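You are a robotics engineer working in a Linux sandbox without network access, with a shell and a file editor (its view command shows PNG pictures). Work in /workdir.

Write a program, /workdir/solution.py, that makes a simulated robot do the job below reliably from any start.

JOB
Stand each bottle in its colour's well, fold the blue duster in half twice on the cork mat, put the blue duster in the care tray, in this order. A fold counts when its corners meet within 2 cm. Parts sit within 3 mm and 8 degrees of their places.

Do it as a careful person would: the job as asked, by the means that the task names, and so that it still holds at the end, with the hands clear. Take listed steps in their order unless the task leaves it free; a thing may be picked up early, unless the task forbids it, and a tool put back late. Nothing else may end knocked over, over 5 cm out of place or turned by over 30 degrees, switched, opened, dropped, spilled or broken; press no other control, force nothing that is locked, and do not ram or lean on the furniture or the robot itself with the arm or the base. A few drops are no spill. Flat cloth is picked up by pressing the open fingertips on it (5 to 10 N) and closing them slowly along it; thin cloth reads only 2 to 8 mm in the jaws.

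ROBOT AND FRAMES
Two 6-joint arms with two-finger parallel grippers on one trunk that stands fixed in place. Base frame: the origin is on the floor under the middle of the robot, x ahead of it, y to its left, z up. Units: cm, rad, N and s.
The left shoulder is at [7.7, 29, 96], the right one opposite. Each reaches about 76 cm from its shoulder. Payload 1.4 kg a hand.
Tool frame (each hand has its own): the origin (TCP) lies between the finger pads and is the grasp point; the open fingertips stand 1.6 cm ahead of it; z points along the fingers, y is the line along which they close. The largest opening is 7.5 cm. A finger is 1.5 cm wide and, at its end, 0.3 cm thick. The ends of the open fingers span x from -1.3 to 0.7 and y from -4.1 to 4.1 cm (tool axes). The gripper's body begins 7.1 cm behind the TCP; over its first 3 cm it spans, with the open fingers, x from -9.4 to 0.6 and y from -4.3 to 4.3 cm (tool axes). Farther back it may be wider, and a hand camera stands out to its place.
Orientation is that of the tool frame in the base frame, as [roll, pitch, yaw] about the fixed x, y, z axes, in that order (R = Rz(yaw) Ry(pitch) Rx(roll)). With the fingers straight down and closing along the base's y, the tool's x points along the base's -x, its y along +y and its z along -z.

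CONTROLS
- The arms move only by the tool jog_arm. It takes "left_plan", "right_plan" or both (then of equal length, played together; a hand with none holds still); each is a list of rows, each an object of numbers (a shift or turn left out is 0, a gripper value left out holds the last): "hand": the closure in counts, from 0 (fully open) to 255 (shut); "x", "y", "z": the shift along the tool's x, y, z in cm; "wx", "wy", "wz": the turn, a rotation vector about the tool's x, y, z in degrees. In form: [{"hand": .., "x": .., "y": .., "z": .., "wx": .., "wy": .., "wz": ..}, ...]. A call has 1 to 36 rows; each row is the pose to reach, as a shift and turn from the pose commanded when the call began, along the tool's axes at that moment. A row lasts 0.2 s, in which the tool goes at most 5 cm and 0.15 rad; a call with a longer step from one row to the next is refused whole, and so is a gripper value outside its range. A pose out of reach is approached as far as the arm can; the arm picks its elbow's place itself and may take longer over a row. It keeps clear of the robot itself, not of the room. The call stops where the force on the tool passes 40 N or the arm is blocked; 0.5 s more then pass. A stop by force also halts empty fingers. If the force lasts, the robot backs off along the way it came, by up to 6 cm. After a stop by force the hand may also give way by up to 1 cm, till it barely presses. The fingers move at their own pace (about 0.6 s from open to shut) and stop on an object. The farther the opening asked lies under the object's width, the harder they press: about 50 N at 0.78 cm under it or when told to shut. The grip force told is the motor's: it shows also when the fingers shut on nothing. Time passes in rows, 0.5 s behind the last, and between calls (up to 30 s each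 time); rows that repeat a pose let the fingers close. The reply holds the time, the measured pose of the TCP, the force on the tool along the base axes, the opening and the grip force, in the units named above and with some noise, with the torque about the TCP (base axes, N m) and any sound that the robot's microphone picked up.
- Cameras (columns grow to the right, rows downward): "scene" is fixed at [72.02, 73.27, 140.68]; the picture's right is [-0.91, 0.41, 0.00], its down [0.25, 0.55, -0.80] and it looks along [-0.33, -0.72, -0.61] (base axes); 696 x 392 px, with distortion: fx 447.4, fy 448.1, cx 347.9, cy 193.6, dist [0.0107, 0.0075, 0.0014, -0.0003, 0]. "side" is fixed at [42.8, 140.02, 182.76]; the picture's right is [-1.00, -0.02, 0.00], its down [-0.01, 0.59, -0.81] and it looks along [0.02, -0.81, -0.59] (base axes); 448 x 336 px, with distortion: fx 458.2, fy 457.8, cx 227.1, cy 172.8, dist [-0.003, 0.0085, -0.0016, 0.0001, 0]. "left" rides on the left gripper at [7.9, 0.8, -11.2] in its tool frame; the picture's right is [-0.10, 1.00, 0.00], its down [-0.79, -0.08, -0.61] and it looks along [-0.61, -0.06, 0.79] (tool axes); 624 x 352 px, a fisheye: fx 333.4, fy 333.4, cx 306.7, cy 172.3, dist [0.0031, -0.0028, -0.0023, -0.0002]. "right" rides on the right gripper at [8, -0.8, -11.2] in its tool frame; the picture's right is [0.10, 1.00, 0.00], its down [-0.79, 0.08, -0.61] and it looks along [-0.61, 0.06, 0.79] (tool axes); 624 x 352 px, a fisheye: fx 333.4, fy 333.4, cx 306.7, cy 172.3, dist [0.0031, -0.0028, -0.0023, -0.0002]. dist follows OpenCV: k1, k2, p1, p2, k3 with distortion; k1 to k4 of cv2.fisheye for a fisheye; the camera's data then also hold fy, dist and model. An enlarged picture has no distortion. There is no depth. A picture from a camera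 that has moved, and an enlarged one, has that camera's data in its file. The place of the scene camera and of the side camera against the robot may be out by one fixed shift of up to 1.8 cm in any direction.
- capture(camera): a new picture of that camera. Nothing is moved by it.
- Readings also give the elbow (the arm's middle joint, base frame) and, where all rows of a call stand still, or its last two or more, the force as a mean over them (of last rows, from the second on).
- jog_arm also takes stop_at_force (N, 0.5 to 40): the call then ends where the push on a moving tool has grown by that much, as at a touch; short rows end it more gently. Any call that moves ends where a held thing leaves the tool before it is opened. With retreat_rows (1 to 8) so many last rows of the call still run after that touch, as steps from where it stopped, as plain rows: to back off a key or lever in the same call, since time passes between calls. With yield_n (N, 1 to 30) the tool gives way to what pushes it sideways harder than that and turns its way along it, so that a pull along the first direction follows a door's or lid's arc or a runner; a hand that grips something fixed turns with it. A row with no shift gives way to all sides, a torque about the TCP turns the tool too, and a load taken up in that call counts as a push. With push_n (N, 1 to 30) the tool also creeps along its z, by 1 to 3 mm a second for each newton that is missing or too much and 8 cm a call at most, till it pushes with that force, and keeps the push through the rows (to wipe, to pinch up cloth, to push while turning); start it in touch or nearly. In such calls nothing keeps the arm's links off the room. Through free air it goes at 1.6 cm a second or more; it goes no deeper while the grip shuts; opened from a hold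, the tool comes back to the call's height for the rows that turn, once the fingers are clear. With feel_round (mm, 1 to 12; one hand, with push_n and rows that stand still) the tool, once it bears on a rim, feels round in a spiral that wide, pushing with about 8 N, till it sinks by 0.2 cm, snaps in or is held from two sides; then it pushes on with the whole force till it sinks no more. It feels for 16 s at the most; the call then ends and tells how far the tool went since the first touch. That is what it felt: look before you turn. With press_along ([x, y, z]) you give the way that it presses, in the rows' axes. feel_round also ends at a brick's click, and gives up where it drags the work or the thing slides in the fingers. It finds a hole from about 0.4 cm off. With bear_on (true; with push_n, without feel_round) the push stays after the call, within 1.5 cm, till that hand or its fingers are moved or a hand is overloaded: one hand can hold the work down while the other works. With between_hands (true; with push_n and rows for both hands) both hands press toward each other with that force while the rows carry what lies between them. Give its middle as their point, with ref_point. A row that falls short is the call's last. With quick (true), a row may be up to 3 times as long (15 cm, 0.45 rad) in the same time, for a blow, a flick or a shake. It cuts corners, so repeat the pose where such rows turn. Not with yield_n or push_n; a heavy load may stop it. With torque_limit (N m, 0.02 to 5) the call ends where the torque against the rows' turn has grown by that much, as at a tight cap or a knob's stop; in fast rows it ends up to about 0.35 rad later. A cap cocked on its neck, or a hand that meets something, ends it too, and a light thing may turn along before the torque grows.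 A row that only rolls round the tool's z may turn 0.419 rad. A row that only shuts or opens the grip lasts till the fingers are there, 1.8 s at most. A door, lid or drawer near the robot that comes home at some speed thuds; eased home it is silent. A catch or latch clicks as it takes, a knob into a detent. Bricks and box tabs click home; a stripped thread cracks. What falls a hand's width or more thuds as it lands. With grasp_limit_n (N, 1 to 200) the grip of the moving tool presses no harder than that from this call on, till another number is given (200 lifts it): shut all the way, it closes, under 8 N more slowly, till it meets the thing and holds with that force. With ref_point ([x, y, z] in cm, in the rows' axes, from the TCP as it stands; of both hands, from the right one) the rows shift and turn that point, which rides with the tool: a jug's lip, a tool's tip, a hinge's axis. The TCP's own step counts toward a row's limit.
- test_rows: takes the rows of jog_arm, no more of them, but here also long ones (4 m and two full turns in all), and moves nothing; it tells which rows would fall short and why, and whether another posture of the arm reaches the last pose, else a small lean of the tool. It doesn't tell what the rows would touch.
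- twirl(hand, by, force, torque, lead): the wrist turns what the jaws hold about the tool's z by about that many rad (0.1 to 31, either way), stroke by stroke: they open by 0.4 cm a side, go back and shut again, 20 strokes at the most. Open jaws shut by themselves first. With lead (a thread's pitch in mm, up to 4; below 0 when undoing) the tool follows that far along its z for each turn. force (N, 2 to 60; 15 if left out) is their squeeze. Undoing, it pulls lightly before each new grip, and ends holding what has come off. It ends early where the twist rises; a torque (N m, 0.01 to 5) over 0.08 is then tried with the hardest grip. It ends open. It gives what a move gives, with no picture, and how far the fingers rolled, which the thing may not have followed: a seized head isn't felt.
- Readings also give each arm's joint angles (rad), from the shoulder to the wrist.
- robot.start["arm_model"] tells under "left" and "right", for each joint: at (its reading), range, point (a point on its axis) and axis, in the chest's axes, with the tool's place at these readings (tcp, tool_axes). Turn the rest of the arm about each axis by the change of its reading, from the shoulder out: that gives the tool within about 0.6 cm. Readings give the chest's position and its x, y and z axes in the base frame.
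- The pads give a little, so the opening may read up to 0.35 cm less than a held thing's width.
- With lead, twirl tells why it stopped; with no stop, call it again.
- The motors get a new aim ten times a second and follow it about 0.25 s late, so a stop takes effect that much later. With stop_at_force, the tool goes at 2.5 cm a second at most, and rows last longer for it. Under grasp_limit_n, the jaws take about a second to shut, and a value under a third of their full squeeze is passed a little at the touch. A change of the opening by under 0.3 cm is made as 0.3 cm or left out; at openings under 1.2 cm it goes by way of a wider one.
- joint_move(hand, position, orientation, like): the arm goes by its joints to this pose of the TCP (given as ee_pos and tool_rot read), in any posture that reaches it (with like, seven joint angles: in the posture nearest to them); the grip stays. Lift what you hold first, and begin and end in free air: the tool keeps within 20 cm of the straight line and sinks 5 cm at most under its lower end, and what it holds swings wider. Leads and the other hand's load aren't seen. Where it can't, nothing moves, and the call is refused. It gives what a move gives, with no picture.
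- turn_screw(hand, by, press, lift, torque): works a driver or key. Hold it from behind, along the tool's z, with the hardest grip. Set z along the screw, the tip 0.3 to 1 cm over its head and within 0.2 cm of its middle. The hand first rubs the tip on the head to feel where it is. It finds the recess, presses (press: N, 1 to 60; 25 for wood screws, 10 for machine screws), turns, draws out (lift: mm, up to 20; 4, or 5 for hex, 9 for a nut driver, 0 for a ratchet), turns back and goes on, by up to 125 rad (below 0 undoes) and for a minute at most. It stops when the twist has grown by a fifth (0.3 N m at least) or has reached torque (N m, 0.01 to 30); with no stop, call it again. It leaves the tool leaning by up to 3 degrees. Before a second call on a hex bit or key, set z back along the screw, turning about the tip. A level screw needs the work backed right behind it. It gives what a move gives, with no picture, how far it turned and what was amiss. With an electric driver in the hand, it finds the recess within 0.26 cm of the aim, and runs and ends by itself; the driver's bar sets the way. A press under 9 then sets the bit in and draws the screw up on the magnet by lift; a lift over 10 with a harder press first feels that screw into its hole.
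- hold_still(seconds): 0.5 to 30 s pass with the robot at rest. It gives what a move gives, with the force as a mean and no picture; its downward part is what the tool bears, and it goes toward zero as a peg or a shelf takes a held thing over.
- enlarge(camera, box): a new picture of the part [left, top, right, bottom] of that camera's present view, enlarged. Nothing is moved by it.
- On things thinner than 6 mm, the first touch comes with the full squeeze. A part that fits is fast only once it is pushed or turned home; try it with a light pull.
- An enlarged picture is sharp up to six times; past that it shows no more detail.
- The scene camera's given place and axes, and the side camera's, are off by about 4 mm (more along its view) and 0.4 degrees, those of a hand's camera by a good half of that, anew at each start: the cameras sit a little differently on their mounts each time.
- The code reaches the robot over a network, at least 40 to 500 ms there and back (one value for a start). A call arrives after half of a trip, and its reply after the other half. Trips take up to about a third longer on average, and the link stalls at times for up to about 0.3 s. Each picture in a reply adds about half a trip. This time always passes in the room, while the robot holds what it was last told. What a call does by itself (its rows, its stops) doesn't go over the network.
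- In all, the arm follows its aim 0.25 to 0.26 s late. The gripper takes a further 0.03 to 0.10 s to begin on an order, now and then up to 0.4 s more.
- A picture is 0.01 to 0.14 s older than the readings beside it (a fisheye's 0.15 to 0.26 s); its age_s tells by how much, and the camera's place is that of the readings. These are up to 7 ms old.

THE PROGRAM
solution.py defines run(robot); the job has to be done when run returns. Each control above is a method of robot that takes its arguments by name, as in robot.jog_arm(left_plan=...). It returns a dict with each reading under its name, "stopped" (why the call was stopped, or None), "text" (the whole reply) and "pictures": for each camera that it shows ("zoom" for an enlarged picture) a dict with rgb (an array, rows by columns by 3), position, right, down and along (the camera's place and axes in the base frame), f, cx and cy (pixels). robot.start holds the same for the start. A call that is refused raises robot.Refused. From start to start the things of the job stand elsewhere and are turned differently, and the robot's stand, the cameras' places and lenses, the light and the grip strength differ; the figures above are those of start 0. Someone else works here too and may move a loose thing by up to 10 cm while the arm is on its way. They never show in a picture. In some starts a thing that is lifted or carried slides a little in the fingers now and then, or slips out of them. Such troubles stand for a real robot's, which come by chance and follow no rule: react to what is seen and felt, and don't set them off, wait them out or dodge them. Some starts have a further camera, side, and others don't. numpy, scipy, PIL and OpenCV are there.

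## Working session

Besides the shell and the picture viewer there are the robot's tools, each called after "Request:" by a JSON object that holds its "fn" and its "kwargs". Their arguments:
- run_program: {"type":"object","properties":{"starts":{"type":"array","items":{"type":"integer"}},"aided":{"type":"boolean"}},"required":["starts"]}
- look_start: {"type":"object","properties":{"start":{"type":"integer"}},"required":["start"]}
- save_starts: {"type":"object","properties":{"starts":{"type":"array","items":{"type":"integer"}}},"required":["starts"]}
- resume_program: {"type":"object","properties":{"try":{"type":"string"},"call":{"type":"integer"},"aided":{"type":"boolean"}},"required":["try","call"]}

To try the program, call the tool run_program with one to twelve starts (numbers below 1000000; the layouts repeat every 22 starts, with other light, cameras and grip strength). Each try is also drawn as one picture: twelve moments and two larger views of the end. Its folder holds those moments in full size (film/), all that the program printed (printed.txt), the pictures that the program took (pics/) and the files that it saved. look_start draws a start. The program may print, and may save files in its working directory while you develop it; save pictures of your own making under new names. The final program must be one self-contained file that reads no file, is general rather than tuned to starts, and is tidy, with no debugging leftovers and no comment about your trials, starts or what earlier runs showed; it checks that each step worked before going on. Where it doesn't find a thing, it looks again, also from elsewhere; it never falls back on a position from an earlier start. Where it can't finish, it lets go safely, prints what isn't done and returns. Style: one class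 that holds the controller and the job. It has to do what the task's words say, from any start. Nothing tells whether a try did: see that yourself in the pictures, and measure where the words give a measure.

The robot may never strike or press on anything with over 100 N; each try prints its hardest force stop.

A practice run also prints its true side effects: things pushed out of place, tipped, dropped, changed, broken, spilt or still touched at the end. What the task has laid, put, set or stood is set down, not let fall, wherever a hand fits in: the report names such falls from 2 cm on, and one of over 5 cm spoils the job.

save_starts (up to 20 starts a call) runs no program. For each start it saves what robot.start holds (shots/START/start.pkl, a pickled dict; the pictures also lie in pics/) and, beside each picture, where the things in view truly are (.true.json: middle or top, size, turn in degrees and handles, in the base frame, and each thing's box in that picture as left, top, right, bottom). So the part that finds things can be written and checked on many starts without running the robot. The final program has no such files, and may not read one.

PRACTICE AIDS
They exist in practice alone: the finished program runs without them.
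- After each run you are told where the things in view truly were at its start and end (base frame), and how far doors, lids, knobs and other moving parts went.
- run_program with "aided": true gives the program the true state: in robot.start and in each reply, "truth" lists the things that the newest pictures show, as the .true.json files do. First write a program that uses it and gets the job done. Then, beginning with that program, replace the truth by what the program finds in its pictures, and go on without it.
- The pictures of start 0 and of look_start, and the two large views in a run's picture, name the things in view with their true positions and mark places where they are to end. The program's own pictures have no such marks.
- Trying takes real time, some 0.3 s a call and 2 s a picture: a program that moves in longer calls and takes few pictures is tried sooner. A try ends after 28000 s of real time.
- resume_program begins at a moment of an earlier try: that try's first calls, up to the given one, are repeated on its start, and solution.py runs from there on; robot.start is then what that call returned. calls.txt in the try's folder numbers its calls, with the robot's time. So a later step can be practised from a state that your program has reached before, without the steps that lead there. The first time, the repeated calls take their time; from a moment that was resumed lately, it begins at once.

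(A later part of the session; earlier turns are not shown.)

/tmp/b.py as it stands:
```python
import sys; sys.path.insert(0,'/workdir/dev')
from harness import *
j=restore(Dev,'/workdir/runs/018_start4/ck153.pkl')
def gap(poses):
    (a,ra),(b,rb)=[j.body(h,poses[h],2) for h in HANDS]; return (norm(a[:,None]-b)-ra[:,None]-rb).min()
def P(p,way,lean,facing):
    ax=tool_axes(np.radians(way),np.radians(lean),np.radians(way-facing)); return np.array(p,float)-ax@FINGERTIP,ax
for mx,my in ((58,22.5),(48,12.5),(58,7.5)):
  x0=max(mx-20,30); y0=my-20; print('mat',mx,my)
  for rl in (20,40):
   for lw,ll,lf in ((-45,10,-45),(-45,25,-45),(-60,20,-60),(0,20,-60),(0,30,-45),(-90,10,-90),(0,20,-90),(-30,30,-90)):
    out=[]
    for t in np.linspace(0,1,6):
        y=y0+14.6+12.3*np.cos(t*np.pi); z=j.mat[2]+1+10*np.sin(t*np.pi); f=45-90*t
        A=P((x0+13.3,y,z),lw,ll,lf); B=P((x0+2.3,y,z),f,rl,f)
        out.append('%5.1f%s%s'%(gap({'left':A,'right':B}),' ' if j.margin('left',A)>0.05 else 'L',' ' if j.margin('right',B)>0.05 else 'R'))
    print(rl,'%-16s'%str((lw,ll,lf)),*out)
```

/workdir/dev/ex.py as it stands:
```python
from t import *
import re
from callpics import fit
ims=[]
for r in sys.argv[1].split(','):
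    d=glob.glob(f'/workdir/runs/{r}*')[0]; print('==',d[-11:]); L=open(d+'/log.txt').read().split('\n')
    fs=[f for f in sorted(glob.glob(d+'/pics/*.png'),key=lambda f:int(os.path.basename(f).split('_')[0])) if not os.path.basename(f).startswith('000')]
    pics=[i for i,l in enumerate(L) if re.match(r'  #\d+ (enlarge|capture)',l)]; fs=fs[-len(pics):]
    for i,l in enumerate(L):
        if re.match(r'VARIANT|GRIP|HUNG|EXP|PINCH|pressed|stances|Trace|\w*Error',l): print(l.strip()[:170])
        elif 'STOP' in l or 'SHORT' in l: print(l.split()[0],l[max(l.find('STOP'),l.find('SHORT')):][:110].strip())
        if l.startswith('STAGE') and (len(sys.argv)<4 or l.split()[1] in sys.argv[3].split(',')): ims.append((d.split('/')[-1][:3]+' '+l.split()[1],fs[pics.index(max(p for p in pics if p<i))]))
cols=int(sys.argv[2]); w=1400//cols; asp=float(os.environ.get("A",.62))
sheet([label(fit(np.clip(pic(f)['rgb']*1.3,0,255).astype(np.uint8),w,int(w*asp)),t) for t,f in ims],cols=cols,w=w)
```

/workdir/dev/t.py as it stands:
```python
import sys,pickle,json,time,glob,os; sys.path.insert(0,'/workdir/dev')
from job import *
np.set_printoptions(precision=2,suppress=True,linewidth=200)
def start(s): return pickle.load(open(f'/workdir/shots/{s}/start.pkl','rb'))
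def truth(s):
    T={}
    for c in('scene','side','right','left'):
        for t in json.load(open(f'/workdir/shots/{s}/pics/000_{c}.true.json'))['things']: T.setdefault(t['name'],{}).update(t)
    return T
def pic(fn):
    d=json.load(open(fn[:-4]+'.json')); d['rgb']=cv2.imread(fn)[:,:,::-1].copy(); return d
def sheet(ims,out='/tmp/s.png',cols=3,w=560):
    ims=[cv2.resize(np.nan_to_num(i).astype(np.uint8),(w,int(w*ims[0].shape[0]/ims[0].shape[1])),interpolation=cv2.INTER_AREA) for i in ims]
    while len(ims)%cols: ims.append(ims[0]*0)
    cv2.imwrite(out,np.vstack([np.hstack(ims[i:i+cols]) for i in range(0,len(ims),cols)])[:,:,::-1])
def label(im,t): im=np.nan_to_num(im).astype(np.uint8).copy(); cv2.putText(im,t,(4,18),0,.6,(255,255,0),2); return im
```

```bash
cd /workdir/dev; A=.66 python3 ex.py 092_start177,092_start180,092_start181,092_start184,092_start197 6 walked2,lifted2,survey2,tray | grep -E "^(==|EXP (survey1|walked2|lifted2|survey2|tray))" | cut -c1-140
```

```text
== 92_start177
EXP survey1 ((-1.10, 9.40, 0.90), (-1.50, -19.80, 0.50), (-1.50, -20.10, 0.30), (-1.30, 8.80, 0.20)) d [ 0.3  0.6 28.6 28.9 29.2 29.5] 3D [ 
EXP walked2 ((-2.70, 5.90, 1.00), (-3.30, -17.10, 0.10), (-3.90, -17.90, 0.10), (-3.10, 6.30, 0.10)) d [ 0.6  1.  23.  23.4 23.8 24.2] 3D [ 
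EXP lifted2 ((-1.30, -5.30, 7.20), (-0.90, -7.80, 7.40), (-2.30, -6.60, 6.40), (-1.40, -6.20, 6.90)) d [0.9 1.  1.6 1.7 1.8 2.5] 3D [1.1 2.5
EXP survey2 ((-2.10, -5.80, 1.00), (-1.20, -7.00, 0.20), (-2.40, -5.10, 0.10), (-2.40, -6.10, 1.00)) d [0.4 0.8 1.  1.5 1.5 2.2] 3D [1.2 2.2
EXP lifted2 ((-6.50, -11.50, 4.80), (-7.30, -15.20, 4.20), (-7.50, -12.70, 4.00), (-6.90, -12.20, 4.40)) d [0.8 0.8 1.6 2.5 3.  3.8] 3D [0.9
EXP survey2 ((-0.50, -2.90, 1.00), (0.30, -3.80, 0.10), (-0.70, -2.40, 0.10), (-0.70, -3.40, 1.00)) d [0.5 0.5 1.  1.1 1.2 1.7] 3D [1.  1.7]
EXP tray ((-3.60, -36.80, 1.90), (-2.90, -36.80, 0.40), (-3.90, -35.60, 0.70), (-3.80, -36.50, 1.40)) d [0.4 0.7 0.9 0.9 1.2 1.6] 3D [1.1 1.
== 92_start180
EXP survey1 ((-1.80, -20.40, 0.50), (-1.10, 8.90, 1.10), (-1.50, 9.10, 0.40), (-1.90, -20.30, 0.30)) d [ 0.1  0.4 29.2 29.3 29.4 29.5] 3D [ 
EXP walked2 ((-1.30, -16.30, 0.10), (-1.00, 4.90, 1.00), (-2.00, 6.50, 0.30), (-3.00, -18.10, 0.40)) d [ 1.9  2.5 21.2 22.8 23.1 24.6] 3D [ 
EXP lifted2 ((0.20, -8.90, 6.30), (2.00, -4.20, 6.50), (0.90, -5.90, 5.50), (-0.80, -6.40, 5.20)) d [1.8 2.  2.7 3.1 3.6 5. ] 3D [2.3 5. ]
EXP survey2 ((-1.00, -7.20, 0.10), (0.60, -6.40, 1.00), (-0.50, -5.00, 0.10), (-1.80, -4.50, 0.10)) d [1.4 1.8 1.8 2.3 2.8 3.1] 3D [2.  3.2]
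EXP lifted2 ((-6.90, -13.80, 3.80), (-5.10, -9.80, 4.20), (-7.50, -9.30, 3.40), (-9.40, -9.70, 3.40)) d [1.9 2.5 4.3 4.4 4.5 4.8] 3D [2.6 4.
EXP survey2 ((-0.40, -3.70, 0.30), (-0.80, -2.80, 0.50), (-5.10, 1.10, 1.10), (-4.70, 0.40, 1.00)) d [0.8 1.  5.  5.8 5.9 6.7] 3D [1.  6.8]
EXP tray ((-4.40, -35.40, 0.50), (-4.90, -36.00, 1.30), (-9.20, -31.50, 2.50), (-8.80, -31.50, 1.80)) d [0.4 0.8 5.9 6.  6.2 6.2] 3D [1.1 6.
== 92_start181
EXP survey1 ((-1.00, -19.60, 0.10), (-0.80, -18.80, 0.10), (-1.40, 9.80, 1.50), (-1.40, 9.80, 0.10)) d [ 0.   0.8 28.6 28.6 29.4 29.4] 3D [ 
EXP walked2 ((-3.60, -17.80, 0.10), (-3.40, -17.20, 0.20), (-3.60, 7.50, 1.40), (-3.40, 7.70, 0.10)) d [ 0.3  0.6 24.7 24.9 25.3 25.5] 3D [ 
EXP lifted2 ((-1.50, -6.50, 5.70), (-1.00, -7.10, 6.60), (0.50, -3.70, 6.20), (-0.10, -6.20, 5.70)) d [0.8 1.3 1.4 2.6 3.4 3.7] 3D [1.4 3.7]
EXP survey2 ((-1.70, -5.00, 0.10), (-1.90, -6.40, 0.10), (0.80, -7.20, 1.80), (-0.20, -8.50, 0.10)) d [1.4 1.6 2.7 2.8 3.3 3.8] 3D [2.4 3.8]
EXP lifted2 ((-4.10, -13.40, 5.60), (-4.90, -13.40, 6.90), (-2.40, -14.50, 6.60), (-4.50, -14.40, 5.90)) d [0.8 1.1 1.1 2.  2.1 2.7] 3D [1.5
EXP survey2 ((-0.90, -3.00, 0.10), (-2.30, -6.70, 0.30), (0.90, -4.70, 1.50), (-0.30, -3.90, 0.10)) d [1.1 1.4 2.5 3.4 3.8 4. ] 3D [2. 4.]
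EXP tray ((-4.80, -34.60, 0.40), (-5.50, -37.60, 0.50), (-4.10, -36.80, 2.10), (-4.50, -35.20, 0.40)) d [0.7 1.6 1.6 2.3 2.6 3.1] 3D [2.3 3.
== 92_start184
EXP survey1 ((-1.80, -19.70, 0.10), (-1.80, -19.80, 0.30), (-1.40, 9.20, 1.90), (-2.00, 8.70, 1.00)) d [ 0.1  0.8 28.4 28.5 28.9 29. ] 3D [ 
EXP walked2 ((-4.30, -19.00, 0.10), (-4.80, -18.20, 0.30), (-3.60, 7.70, 1.60), (-4.10, 7.30, 1.00)) d [ 0.6  0.9 25.5 25.9 26.3 26.7] 3D [ 
EXP lifted2 ((-5.90, -7.00, 5.30), (-4.50, -8.10, 6.90), (-1.20, -4.90, 5.40), (-3.00, -6.00, 5.30)) d [1.8 2.1 2.6 3.1 4.6 5.1] 3D [2.4 5.1
EXP survey2 ((-4.40, -1.80, 0.20), (-2.80, -4.90, 0.20), (-0.50, -4.30, 1.50), (-2.00, -3.20, 1.00)) d [1.9 1.9 2.4 2.8 3.5 4.6] 3D [2.  4.8
EXP lifted2 ((-6.50, -13.60, 5.40), (-3.10, -14.10, 6.60), (-3.00, -11.90, 6.30), (-4.00, -12.50, 5.90)) d [1.2 1.8 2.2 2.7 3.4 3.9] 3D [2. 
EXP survey2 ((-1.10, -3.50, 0.20), (0.50, -6.40, 0.10), (0.00, -4.60, 1.50), (0.40, -5.00, 1.10)) d [0.6 1.4 1.6 1.9 2.1 3.3] 3D [1.7 3.3]
EXP tray ((-5.30, -35.70, 0.70), (-3.30, -38.10, 0.40), (-4.20, -36.90, 1.90), (-3.90, -37.10, 1.50)) d [0.4 1.2 1.5 1.6 2.  3.1] 3D [1.6 3.
== 92_start197
EXP survey1 ((-1.90, -19.60, 0.10), (-1.50, -19.60, 0.20), (-1.40, 9.60, 1.50), (-1.90, 9.10, 1.00)) d [ 0.4  0.7 28.7 28.7 29.2 29.2] 3D [ 
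EXP walked2 ((-4.00, -18.40, 0.10), (-3.80, -17.30, 0.40), (-3.00, 9.10, 1.20), (-3.20, 8.90, 0.90)) d [ 0.3  1.1 26.2 26.4 27.3 27.5] 3D [ 
EXP lifted2 ((-3.40, -6.20, 4.50), (-2.60, -5.90, 6.00), (-1.90, -3.10, 5.10), (-3.00, -4.20, 4.60)) d [0.9 1.6 1.7 2.  2.9 3.4] 3D [1.7 3.5
EXP survey2 ((-2.40, -2.30, 0.10), (-2.40, -5.30, 0.10), (-0.30, -4.30, 0.30), (-1.70, -2.90, 1.00)) d [0.9 2.  2.3 2.5 2.9 3. ] 3D [2.1 3. 
EXP lifted2 ((-11.80, -7.60, 0.10), (-3.40, -13.90, 5.30), (-6.00, -9.40, 4.70), (-5.40, -4.80, 0.50)) d [ 4.6  5.2  6.1  7.   9.3 10.5] 3D 
EXP survey2 ((-3.80, -3.70, 0.10), (2.00, -7.70, 0.90), (-1.00, -3.30, 2.40), (-4.50, 3.30, 0.10)) d [ 2.8  5.3  7.   7.   7.5 12.8] 3D [ 5.
```

View /tmp/s.png

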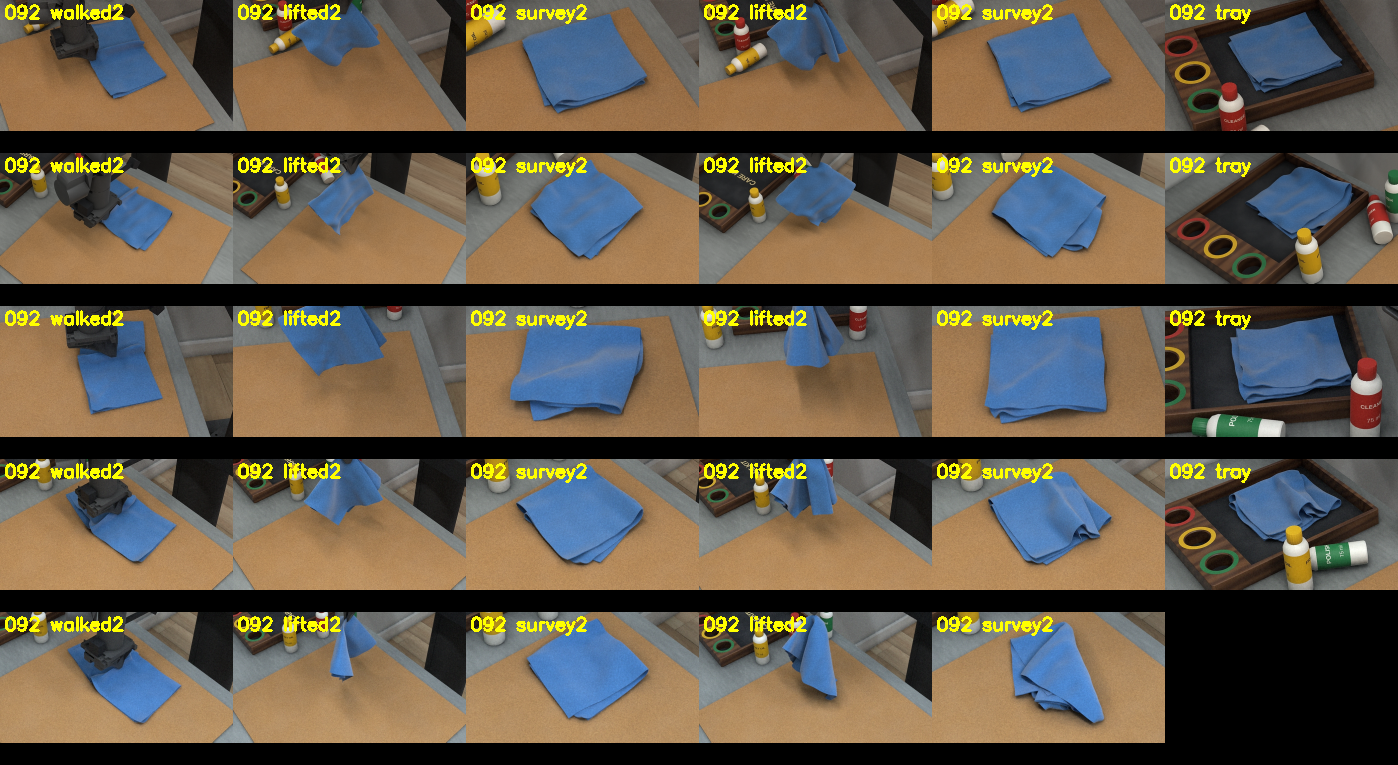

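```bash
cd /workdir; wc -l src/*.py; cat src/60_fold.py
```

```text
   91 src/00_head.py
  383 src/10_geom.py
   80 src/20_outline.py
  404 src/30_ctl.py
  357 src/40_bottles.py
  198 src/50_duster.py
  267 src/60_fold.py
 1780 total
    # ------------------------------------------------------------ opening and folding the duster

    def work_place(self):
        """Where the open duster's near right corner belongs: on the mat, with all in reach."""
        corner = rectangle(self.mat, self.mat_yaw, MAT_SIDE - 2.6)[0]
        return np.array([max(corner[0], self.arms["right"].base[0] + 28), corner[1]])

    def hang(self, wishes):
        """Lift the duster clear of the mat, square it to the robot and pull it taut.

        Returns the span between the hands, or 0 if only one holds it."""
        tips = np.array([self.tip(hand) for hand in wishes])
        first, half = tips.mean(0), (tips[0] - tips[-1]) * [0.5, 0.5, 0]
        last = self.on_mat(self.work_place() + [-6, DUSTER_SIDE / 2], DUSTER_SIDE + 3.5)
        spin = UP * wrap(np.pi / 2 - bearing(half))
        self.lead({hand: [first + (last - first) * [part ** 2, part, np.sin(part * np.pi / 2)]
                          + side * turn(spin * part) @ half for part in (0.25, 0.5, 0.75, 1)]
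                   for hand, side in zip(wishes, (1, -1))}, wishes)
        if self.holds_duster(*HANDS):
            half = np.array([0, 0.7 * DUSTER_SIDE, 0])
            self.lead({"left": [last + half], "right": [last - half]}, wishes, stop_at_force=6)
        return norm(self.tip("left") - self.tip("right")) * self.holds_duster(*HANDS)

    def draw_out(self, wishes, by_corners):
        """Hang the duster up and draw it out over the mat, as far as what hangs under the hands
        is long: away from the robot, so that its free corners come to lie near.

        If it is held `by_corners` and these are a side apart, lay it down toward the robot and
        let go of it."""
        span = self.hang(wishes) - 0.7
        if idle := [hand for hand in HANDS if not self.holds_duster(hand)]:
            self.travel({hand: self.lookout(hand, 0.1) for hand in idle}, FULL_OPENING)
        right = self.work_place() + [0, 9 if idle else np.clip((DUSTER_SIDE - span) / 2, -2, 5)]
        lanes = {"left": right + [0, 6 if idle else max(span, 18)], "right": right}
        lanes = {hand: lanes[hand] for hand in HANDS if hand not in idle}
        self.duster_place = self.work_place() + DUSTER_SIDE / 2
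        if by_corners and 23 < span < DUSTER_SIDE:
            self.sweep(lanes, AHEAD, DRAW_BACK[:2], wishes, 3.5)
            self.sweep(lanes, AHEAD, DRAW_BACK[2:], {hand: wish + [self.v["lean0"], 0, 0] for hand, wish in wishes.items()}, 3.5)
            self.stage("laid0", at=self.duster_place, size=32)
            self.release({hand: self.v["wipe0"] * np.array([-1, side]) for hand, side in SIDES.items()}, 3.0)
        else:
            path = DRAW_BY_CORNER if idle else DRAW_BY_DIAGONAL if span > DUSTER_SIDE else DRAW_BY_EDGE
            self.sweep(lanes, AHEAD, path, wishes, 3.5)

    def take_tip(self, hand, duster, cost, holding, bite):
        """Pinch the best tip of the outline that the hand can reach. Tells whether there was one."""
        for tip in tips_by(duster, cost)[:3]:
            spots = {hand: spot_at_tip(duster, tip, bite)}
            apart = all(norm(spots[hand].anchor - self.tip(other)[:2]) > 8 for other in holding)
            if stances := apart and self.pinch_stances(spots, holding):
                self.planned(duster, spots)
                self.pinch(spots, stances, duster, 1.5)
                return True
        return False

    def spread(self, duster, keeper):
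        """Hang the duster up by two tips and draw it out. Returns the hand that still holds it.

        What hangs lowest and then trails is a corner. The free hand takes that, and the other
        lets go in its turn, till the two hold the ends of one edge."""
        if keeper:
            hand, held = HANDS[keeper == "left"], self.tip(keeper)
            order = keeper, hand
            for again in (False, True):
                duster = self.survey_duster(keeper) if again else duster
                if (not self.take_tip(hand, duster, lambda p: p[:, 0] + 0.15 * abs(p[:, 1] - held[1]), [keeper], self.v['bite'] + 0.6 * again)
                        or self.holds_duster(hand)):
                    break
            if not self.holds_duster(hand):
                return None
            by_corners, self.holds_corner = self.holds_corner, True
        else:
            by_corners = self.holds_corner = duster.area > 0.8 * DUSTER_SIDE ** 2
            order = "right", "left"
            for hand, side in zip(order, (1, -1)):
                self.take_tip(hand, duster, lambda p: 0.5 * p[:, 0] + side * p[:, 1],
                              list(filter(self.holds_duster, HANDS)), self.v['bite0'])
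        holders = list(filter(self.holds_duster, HANDS))
        if not holders:
            return None
        spin = wrap(np.pi / 2 - bearing(self.tip("left") - self.tip("right"))) * (len(holders) - 1)
        if len(holders) == 1:
            other = HANDS[holders == ["left"]]
            self.travel({other: self.lookout(other, 0.1)}, FULL_OPENING)
        self.draw_out({hand: upright(np.clip(self.stance(hand)[2] + spin, -1.2, 1.2)) for hand in holders},
                      by_corners)
        holders = list(filter(self.holds_duster, order))
        self.let_go(holders[:-1])
        return holders[-1] if holders else None

    def pinch_middle(self, spots, duster, lift):
        """Pinch ridges that are to halve the duster, and tell whether they do.

        If they don't, they are pulled flat again, and the next ones are begun a little aside."""
        for hand, spot in spots.items():
            spot.anchor = spot.anchor + (self.nudges[hand] + self.v.pop("bias%d" % (3 - len(spots)), 0)) * spot.inward
        if not self.try_pinch(spots, duster, lift):
            return False
        self.nudges = dict.fromkeys(HANDS, 0.0)
        for hand, spot in spots.items():
            view, starts = self.look(hand), self.tip(hand)[:2] + np.outer([1.5, 2.5, 3.5], direction(spot.facing))
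            halves = [self.rim_seen(view, starts + 6 * way, way) for way in (spot.inward, -spot.inward)]
            self.note("HALVES", hand, *halves, halves[0] - halves[1])
            if abs(halves[0] - halves[1]) > self.v["uneven"]:
                self.nudges[hand] = self.v["nudge"] * np.sign(halves[0] - halves[1])
        self.stage("ridge", at=duster.middle, size=34)
        if not any(self.nudges.values()):
            return True
        stances, places = ({hand: read(hand) for hand in spots} for read in (self.stance, self.tip))
        self.move({hand: [pose] for hand, pose in self.hover(places, 0.9, stances).items()}, speed=2.5)
        self.set_fingers(spots, 1.3)
        self.ease_up({hand: self.press(hand, ridge(places[hand][:2], direction(spot.facing), 1.3, min(spot.width + 1.5, 7.4)))
                      for hand, spot in spots.items()}, 4.0)
        self.stage("flattened", at=duster.middle, size=34)
        return False

    def fold_in_half(self, duster, box):
        """Pinch the open duster at both ends of its middle line and lift that, so that the halves
        hang side by side; then lay them down toward the robot. Tells whether it came to that."""
        if not self.pinch_middle({hand: ridge(box.at(0.5, 0.5 + side * 0.43), -side * box.left, 4.5)
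                                  for hand, side in SIDES.items()}, duster, 2.5):
            return False
        self.stage("pinched1")
        span = norm(self.tip("left") - self.tip("right"))
        crease = self.work_place() + [self.v["out1"], DUSTER_SIDE / 2]
        lanes = {hand: crease + [0, side * span / 2] for hand, side in SIDES.items()}

        def leaning(lean):
            return {hand: np.r_[lean * AHEAD, -side * np.pi / 2] for hand, side in SIDES.items()}

        self.sweep({hand: self.tip(hand)[:2] for hand in HANDS}, AHEAD, [(0, 16)], None, 3)
        self.sweep(lanes, AHEAD, self.v["lay1"][:1], leaning(0.2), 3)
        self.stage("hung1")
        self.sweep(lanes, AHEAD, self.v["lay1"][1:], leaning(self.v['lean1']), 3)
        held = self.holds_duster(*HANDS)
        self.release(dict.fromkeys(HANDS, -1.5 * AHEAD), 3.0)
        self.duster_place = crease + (HALF_SIDE / 2 - 2) * AHEAD
        return held

    def iron_corners(self, duster, box, curled):
        """Stroke the open duster's curled corners flat: one finger holds, the other goes outward."""
        for shares in curled:
            hand, (short, inward) = HANDS[1 - shares[1]], shortfall(duster, box, shares)
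            self.short(box, shares, short, "before")
            start = max(5.6, 2 * short + 1.5)
            spot = scoop(box.at(*shares), inward, start, 1.3, step=-0.1, end=min(start + 1, 7.3))
            self.try_pinch({hand: spot}, duster, 3.0)
            if shares != curled[-1]:
                self.travel({hand: self.lookout(hand, 0.1)}, FULL_OPENING)

    def nip(self, hand, place, height, wish):
        """Let go of a standing ridge, straddle it at another place and shut the fingers on it."""
        stance = self.stances_for([{hand: self.on_mat(place, height)}], {hand: wish}, {hand: self.stance(hand)}, [hand])[0][hand]
        self.set_fingers([hand], 5.0)
        poses = [self.tip_pose(self.on_mat(place, level), stance) for level in (4, height + 1, height)]
        position, axes = self.pose(hand)
        self.move({hand: [(position + 1.5 * UP, axes), *poses[:2]]}, 2.0)
        self.settle({hand: poses[2]}, 0.2)
        self.jog({hand: [make_row(opening=opening) for opening in (4, 3, 2, 1, 0, 0, 0)]})
        self.note("PINCH nip", hand, self.opening(hand), self.tip(hand) - self.mat, np.degrees(stance))

    def fold_strip(self, duster, box):
        """Raise a ridge across the middle of the halved duster, take it where it meets the first
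        crease, and lay the duster down from there. Tells whether it came to that.

        Only at the first crease does a pinch take both layers. The ridge that it leaves is pinched
        again, farther and farther along, to lead it to the free edges."""
        v, facing, start = self.v, bearing(box.ahead), box.at(0, 0.5)
        if not self.pinch_middle({"left": ridge(start + 0.4 * box.ahead, box.ahead, v["width2"])}, duster, 1.5):
            return False
        start += box.left * ((self.tip("left")[:2] - start) @ box.left)
        for distance, height in v["walk"]:
            self.nip("left", start + distance * box.ahead, height, upright(facing))
            self.shift("left", v["lift2"] * UP)
        view, place = self.look("left"), self.tip("left")[:2]
        self.note("RIMS", *[self.rim_seen(view, (place + 6 * way)[None], way) for way in (box.left, -box.left)])
        self.stage("walked2", at=duster.middle, size=32)
        self.nip("left", start + v["inset"] * box.ahead, v["height"], np.r_[v["pitch"] * box.ahead, facing])
        self.stage("pinched2", at=duster.middle, size=26)
        return self.holds_duster("left") and self.lay_by_middle(box.ahead)

    def lay_by_middle(self, toward):
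        """Lift the duster by the corner where its creases meet, so that its own four corners hang
        together, and draw it down on the mat. Tells whether it was held to the end."""
        v, way, end = self.v, unit(np.ones(2)), self.work_place() + [6, 4]
        self.travel({"right": self.lookout("right", -0.5)})
        self.sweep({"left": self.tip("left")[:2]}, toward, [(3, 9), (9, 22.5)], None, 3)
        self.stage("lifted2", at=self.tip("left")[:2] + 8 * unit(self.tip("left")[:2] - self.views["scene"].position[:2]), size=34)
        self.sweep({"left": end}, way, v["lay2"][:1], {"left": upright(-np.pi / 4)}, 3)
        self.sweep({"left": end}, way, v["lay2"][1:], {"left": np.r_[v["lean2"] * way, -np.pi / 4]}, 3)
        self.stage("laid2", at=end + [6, 6], size=24)
        held = self.holds_duster("left")
        self.release({"left": -v["wipe2"] * way}, 3.0)
        self.duster_place = end + HALF_SIDE / 2 - 1.5
        return held

    def take_middle(self, hand, duster, box):
        """Pinch the folded duster at the corner where its creases meet: all layers are joined there."""
        short, inward = shortfall(duster, box, (0, 0))
        spot = scoop(box.at(0, 0) + short * inward, inward, self.v["bite3"], self.v["bite3"] + 1.8, step=0.3)
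        return self.try_pinch({hand: spot}, duster, 1.5)

    def stow(self, duster, box):
        """Take the folded duster by the corner where its creases meet, since all layers are joined
        there, and draw it over the rim into the tray. Tells whether it came to that."""
        v, inward = self.v, unit(box.ahead + box.left)
        if not self.take_middle("right", duster, box):
            return False
        self.stage("pinched3", at=duster.middle, size=22)
        facing = self.stance("right")[2]
        self.sweep({"right": self.tip("right")[:2]}, -inward, [(2, 3), (5, v["high3"])], {"right": np.r_[0.3 * inward, facing]})
        self.find_tray([self.look(name) for name in self.fixed])
        axes = np.array([direction(self.tray.yaw), across(direction(self.tray.yaw))])
        self.lead({"right": [self.on_mat(self.tray.bed + np.array(place) @ axes, height) for *place, height in v["path3"]]},
                  {"right": np.r_[v["lean3"] * unit(axes.sum(0)), self.tray.yaw - np.pi / 4]}, 2.5)
        held = self.holds_duster("right")
        self.duster_place = self.tray.bed
        self.stage("in3")
        self.release({"right": -v["wipe3"] * unit(axes.sum(0))}, 3.0)
        return held

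    def look_into_tray(self):
        self.travel({"right": self.reachable("right", at_height(self.tray.bed - [8, 0], self.bench + 22), 0.0)}, FULL_OPENING)
        return self.look_at_duster(["right"])

    def fold_and_stow_duster(self):
        folds, keeper, ironed, evened = 0, None, 0, 0
        for _ in range(self.rounds):
            if self.state["t"] > self.v["until"] + 70 * folds:
                break
            if not keeper:
                self.let_go(HANDS)
            duster = self.survey_duster(keeper)
            box = box_of(duster)
            shown = folds_shown(box)
            shorts = {shares: shortfall(duster, box, shares)[0] for shares in ((1, 1), (1, 0), (0, 1), (0, 0))}
            curled = [shares for shares, short in shorts.items() if short > self.v["short"] + 0.3 * ironed]
            self.note("BOX", folds, keeper, shown, box.at(0, 0) - self.mat[:2], np.degrees(bearing(box.ahead)), box.size, box.filled, np.array(list(shorts.values())))
            self.stage("survey%d" % folds, at=duster.middle, size=32 if folds < 2 else 20)
            if keeper and duster.area > 0.7 * DUSTER_SIDE ** 2:
                keeper = None
            elif folds == 2 and box.size.max() < 22 and evened < self.v["evens"]:
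                self.save()
                self.peek("left", box.at(1, 1))
                evened += 1
                if self.take_middle("left", duster, box):
                    self.lay_by_middle(unit(box.ahead + box.left))
            elif folds == 2 and box.size.max() < 19:
                self.peek("left", box.at(1, 1))
                if self.stow(duster, box):
                    box = box_of(self.look_into_tray())
                    self.note("BOX tray", box.at(0.5, 0.5) - self.tray.bed, np.degrees(bearing(box.ahead)), box.size, box.filled)
                    self.stage("tray", at=self.tray.bed, size=26)
                    return
            elif folds and shown == 1:
                self.save()
                folds = 1 + self.fold_strip(duster, box)
            elif shown == 0 and not keeper and curled and ironed < 3:
                self.iron_corners(duster, box, curled)
                ironed += 1
            elif shown == 0 and not keeper and not curled:
                self.save()
                folds = int(self.fold_in_half(duster, box))
            else:
                folds, ironed, evened, keeper = 0, 0, 0, self.spread(duster, keeper)
        raise Unfinished("the duster could not be folded and put in the tray")
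```

```bash
cd /workdir; cat dev/b.py; cat dev/harness.py; cat dev/sm.sh; cat dev/ex.py; cat dev/build.sh
```

```text
import sys; sys.path.insert(0,'/workdir/dev')
from harness import *
BASE=dict(bite0=2.6,bite=2.2,short=.7,lean0=.6,wipe0=1.5,uneven=1.25,nudge=.5,out1=5.,lean1=.6,lay1=[(21,16),(19,13),(11,11),(6,7),(2.5,4),(0,2.5)],
  width2=6.,walk=[(5,1.2),(9,1.5)],lift2=1.,inset=1.9,height=1.0,pitch=.7,lay2=[(27,21),(25,18.3),(18,16),(10,9),(4,4.3),(0,2.3)],lean2=.55,wipe2=1.5,evens=1,
  bite3=2.4,high3=6.,path3=[(0,14,7),(0,6,6.5),(-1.5,0,5),(-4,-4,3.6),(-6.2,-6.2,2.6)],lean3=.5,wipe3=1.2,until=330)
ORDER=[176,177,178,179,180,181,182,183,184,185,186,197]
def variant(st):
    v=dict(BASE); i=ORDER.index(st)
    v.update(lean2=[.55,.9][i%2],lean1=[.6,.6,.85,.85][i%4])
    v.update([{},dict(walk=[(5,1.2),(9,1.5),(12.5,1.3)]),dict(walk=[(6,1.1)])][i%3])
    if i in(3,7): v.update(bias2=1.)
    if i==10: v.update(bias1=1.)
    return v
def run(robot):
    j=Dev(Spy(robot)); st=start_no(); j.rounds=22; j.v=variant(st); j.note('VARIANT',{k:x for k,x in j.v.items() if x!=BASE.get(k)})
    def f():
        j.get_bearings()
        j.seek_kit()
        j.fold_and_stow_duster()
    guarded(j,f)
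import sys,pickle,time,traceback,os; sys.path.insert(0,'/workdir/dev')
from job import *
np.set_printoptions(precision=2,suppress=True,linewidth=200)
def fmt(v):
    if isinstance(v,(float,np.floating)): return f'{v:.2f}'
    if isinstance(v,dict): return '{'+', '.join(f'{k}: {fmt(x)}' for k,x in v.items())+'}'
    if isinstance(v,(tuple,list)): return '('+', '.join(fmt(x) for x in v)+')'
    return str(v)
class Spy:
    def __init__(s,robot,n=0):
        s.r=robot; s.start=robot.start; s.Refused=robot.Refused; s.n=n; s.truth={}; s.f=open('log.txt','w'); s.t=0; s.see(robot.start); s.calls=[('start',{},{k:v for k,v in robot.start.items() if k!='pictures'})]
    def see(s,rep):
        for t in rep.get('truth') or []: s.truth[t['name']]=dict(s.truth.get(t['name'],{}),**t,n=s.n)
    def __getattr__(s,name):
        def call(**k):
            s.n+=1
            rep=getattr(s.r,name)(**k); s.see(rep); s.t=rep.get('t',s.t)
            s.calls.append((name,k,{a:b for a,b in rep.items() if a!='pictures'}))
            if name in('capture','enlarge'): s.f.write(f"  #{s.n} {name} {k['camera']}\n")
            else:
                hs=[h for h in HANDS if h+'_plan' in k or k.get('hand')==h] or HANDS
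                o={a:b for a,b in k.items() if not a.endswith('_plan') and a!='press_along'}
                s.f.write(f"  #{s.n} t{rep.get('t')} {name} n={len(k.get(hs[0]+'_plan',[]))} {o or ''} "+' | '.join(f"{h[0]} {rep[h+'_ee_pos']} F{rep[h+'_contact_force']} w{rep[h+'_gripper_width']}" for h in hs)+(f" STOP {rep['stopped']}" if rep.get('stopped') else '')+''.join(' SHORT '+l[:5]+l[l.find('(row'):][:110] for l in rep['text'].split('\n') if 'out of reach' in l)+''.join(' LEANT '+l[:150] for l in rep['text'].split('\n') if 'leant' in l)+''.join(' SND '+l for l in rep['text'].split('\n') if 'sound' in l.lower() or 'hear' in l.lower())+'\n')
            s.f.flush(); return rep
        return call
class Dev(CareKitJob):
    def note(s,*v):
        s.robot.f.write(' '.join(fmt(x) for x in v)+'\n'); s.robot.f.flush()
    def T(s,name,key='centre'):
        return np.array(s.robot.truth[name][key],float)+s.off
    def get_bearings(s):
        super().get_bearings()
        s.off=s.mat-np.array(s.robot.truth['cork mat']['top']) if 'cork mat' in s.robot.truth else np.zeros(3)
    def corners(s,say=True):
        t=s.robot.truth['blue duster']; k=np.array(t['own_corners'])+s.off
        if say: s.note('TRUE corners',(k-s.mat).round(1).tolist(),'open',t.get('lies_open'),'top',t.get('top_z'),'sides',norm(k-np.roll(k,-1,0)).round(1),'n',t['n'])
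        return k
    def look_at_duster(s,*a,**k):
        m=super().look_at_duster(*a,**k)
        if m is not None and 'blue duster' in s.robot.truth:
            s.note('MAP',s.robot.n,'area',m.area,'hidden',m.hidden); s.dump_map(m,s.corners())
        elif m is not None: s.note('MAP',s.robot.n,'area',m.area,'hidden',m.hidden); s.dump_map(m,None)
        return m
    def dump_map(s,m,k):
        tops=[np.nan_to_num(sample(v.rgb,project(v,at_height(plane_grid(m.grid[170,170],34,.1),s.mat[2]+.1)))).clip(0,255).astype(np.uint8) for v in m.views]
        s.last_map=f'map{s.robot.n:03d}.pkl'
        pickle.dump(dict(mask=np.packbits(m.mask),unseen=np.packbits(m.mask),shape=m.mask.shape,mat=np.r_[m.grid[170,170],s.mat[2]],corners=k,cams=[(v.name,v.position) for v in m.views],tops=[cv2.imencode('.jpg',t,[1,95])[1] for t in tops],truth=s.robot.truth.get('blue duster')),open(f'map{s.robot.n:03d}.pkl','wb'))
    def planned(s,m,spots):
        d=pickle.load(open(s.last_map,'rb')); d['spots']={**d.get('spots',{}),**{h:dict(vars(p),place=p.anchor-p.inward*p.width/2) for h,p in spots.items()}}; pickle.dump(d,open(s.last_map,'wb'))
    def grips(s,tag,hands):
        if 'blue duster' not in s.robot.truth: return
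        k=s.corners(False)
        s.note(tag,*[f"{h} w{s.opening(h)} corner{norm(k-s.tip(h)).argmin()} d{norm(k-s.tip(h)).min():.1f}" for h in hands])
    def pinch(s,spots,*a,**k):
        ok=super().pinch(spots,*a,**k); s.note('PINCH',ok,*[f'{h} w{s.opening(h)}' for h in spots]); return ok
    def snap(s,name='scene',hands=HANDS,drop=36):
        p=np.array([s.tip(h) for h in hands]); s.look_closer(name,np.r_[p+[0,5,5],p+[0,-5,5],p+[0,5,-drop],p+[0,-5,-drop]])
    def hang(s,*a):
        r=super().hang(*a); s.grips('HUNG span %.1f'%r,a[0]); return r
    def stage(s,name,cam='scene',at=None,size=MAT_SIDE):
        at=s.tray.bed if name in('in3','done3') else at
        s.look_closer(cam,at_height(rectangle(s.mat if at is None else at,0,size),s.mat[2]))
        s.note('STAGE',name,s.robot.n,*[(s.tip(h)-s.mat).round(1) for h in HANDS])
        if 'blue duster' in s.robot.truth: s.spread4(name)
    def peek(s,h,p):
        s.views[h].tool=s.reading(h); s.look_closer(h,at_height(rectangle(p-2,0,11),s.mat[2])); s.note('STAGE peek',s.robot.n)
    def short(s,box,shares,short,tag):
        if 'blue duster' not in s.robot.truth: return
        k=s.corners(False); c=box.at(*shares); j=norm(k[:,:2]-c).argmin(); o=k[(j+2)%4]; sg=np.array(shares)*2-1
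        d=(c-k[j,:2])@np.array([box.ahead,box.left]).T*sg
        s.note('CURL','NF'[shares[0]]+'RL'[shares[1]],f'c{j}',tag,'seen',short,'true',d.round(1),'z',k[j,2]-s.mat[2],'diag',norm((k[j]-o)[:2]))
    def spread4(s,tag):
        k=s.corners(False); iu=np.triu_indices(4,1); d=norm(k[:,None,:2]-k[None,:,:2]); d3=norm(k[:,None]-k[None])
        s.note('EXP',tag,(k-s.mat).round(1).tolist(),'d',np.sort(d[iu]).round(1),'3D',np.sort(d3[iu]).round(1)[[1,5]])
    def save(s,tag=''):
        d={k:v for k,v in s.__dict__.items() if k!='robot' and not callable(v)}
        d=pickle.loads(pickle.dumps(d))
        for v in list(d['views'].values()): v.rgb=v.rgb.astype(np.float16)
        for l in d['edges_seen'].values():
            for v,e in l:
                if not any(v is w for w in d['views'].values()): v.rgb=None
        d['state']={k:v for k,v in d['state'].items() if k!='pictures'}
        pickle.dump((d,s.robot.n,s.robot.truth),open(f'ck{s.robot.n}{tag}.pkl','wb')); s.note('CHECKPOINT',s.robot.n,tag)
def restore(cls,fn,robot=None):
    d,n,truth=pickle.load(open(fn,'rb')); j=cls.__new__(cls); j.__dict__.update(d)
    for v in j.views.values(): v.rgb=v.rgb.astype(np.float32)
    if not hasattr(j,'nudges'): j.nudges=dict.fromkeys(HANDS,0.)
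    if not hasattr(j,'mounts'): j.mounts={h:(j.views[h].given[0]-j.views[h].tool[0])@j.views[h].tool[1] for h in HANDS}
    if robot is not None: j.robot=Spy(robot,n); j.robot.truth={**truth,**j.robot.truth}; j.state=robot.start if 'left_ee_pos' in robot.start else j.state
    else: j.robot=SimpleNamespace(truth=truth,f=sys.stdout,n=n)
    return j
def guarded(job,f):
    t=time.time()
    try: f(); job.note('END ok',job.robot.t,time.time()-t)
    except Exception: job.note(traceback.format_exc()); print(traceback.format_exc()[-70:])
    pickle.dump(job.robot.calls,open('calls.pkl','wb'))

def resume(cls,robot,table):
    st=int(os.getcwd().split('start')[-1].split('_')[0]); return restore(cls,'/workdir/runs/'+table[st],robot)

def start_no(): return int(os.getcwd().split('start')[-1].split('_')[0])

def pop():
    q=open('/workdir/queue.txt').read().strip().split('\n'); open('/workdir/queue.txt','w').write('\n'.join(q[1:])+'\n'); return eval(q[0])

def close(j,h,tag,size=5):
    p=j.tip(h); ax=j.pose(h)[1]; j.views[h].tool=j.reading(h)
    pic=j.robot.enlarge(camera=h,box=[200,90,420,214]) if h=='left' else j.robot.enlarge(camera=h,box=[196,90,416,214])
    k=j.corners(False); d=k-p; near=np.argsort(norm(d)); near=[i for i in near if norm(d[i])<7]
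    u=unit(ax[:2,1]); j.note('STAGE',tag,'w',j.opening(h),'tip',(p-j.mat).round(1),*[f'c{i} y{d[i,:2]@u:.1f} x{d[i,:2]@across(u):.1f} z{k[i,2]-j.mat[2]:.1f}' for i in sorted(near)])
for r in /workdir/runs/$1*; do echo "== ${r##*/}"; awk '/^  #[0-9]+ t/{t=int(substr($2,2))} /^(VARIANT|HALVES|PINCH nip|RIMS|Trace|[A-Za-z]*Error|VERDICT)/{print} /^HUNG/{gsub(/corner/,"c");print} /^BOX/{print t,$0} /^EXP (survey[12]|tray|lifted2|laid2)/{print} /STOP.*(limit|blocked)/{print $1,substr($0,index($0,"STOP"),90)}' $r/log.txt | sed -e 's/^EXP \([a-z0-9]*\) .*) d \(\[[^]]*\]\).*/   EXP \1 \2/' -e 's/  */ /g' | cut -c1-140 ; done
from t import *
import re
from callpics import fit
ims=[]
for r in sys.argv[1].split(','):
    d=glob.glob(f'/workdir/runs/{r}*')[0]; print('==',d[-11:]); L=open(d+'/log.txt').read().split('\n')
    fs=[f for f in sorted(glob.glob(d+'/pics/*.png'),key=lambda f:int(os.path.basename(f).split('_')[0])) if not os.path.basename(f).startswith('000')]
    pics=[i for i,l in enumerate(L) if re.match(r'  #\d+ (enlarge|capture)',l)]; fs=fs[-len(pics):]
    for i,l in enumerate(L):
        if re.match(r'VARIANT|GRIP|HUNG|EXP|PINCH|pressed|stances|Trace|\w*Error',l): print(l.strip()[:170])
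        elif 'STOP' in l or 'SHORT' in l: print(l.split()[0],l[max(l.find('STOP'),l.find('SHORT')):][:110].strip())
        if l.startswith('STAGE') and (len(sys.argv)<4 or l.split()[1] in sys.argv[3].split(',')): ims.append((d.split('/')[-1][:3]+' '+l.split()[1],fs[pics.index(max(p for p in pics if p<i))]))
cols=int(sys.argv[2]); w=1400//cols; asp=float(os.environ.get("A",.62))
sheet([label(fit(np.clip(pic(f)['rgb']*1.3,0,255).astype(np.uint8),w,int(w*asp)),t) for t,f in ims],cols=cols,w=w)
cd /workdir; cat src/*.py > dev/job.py
```

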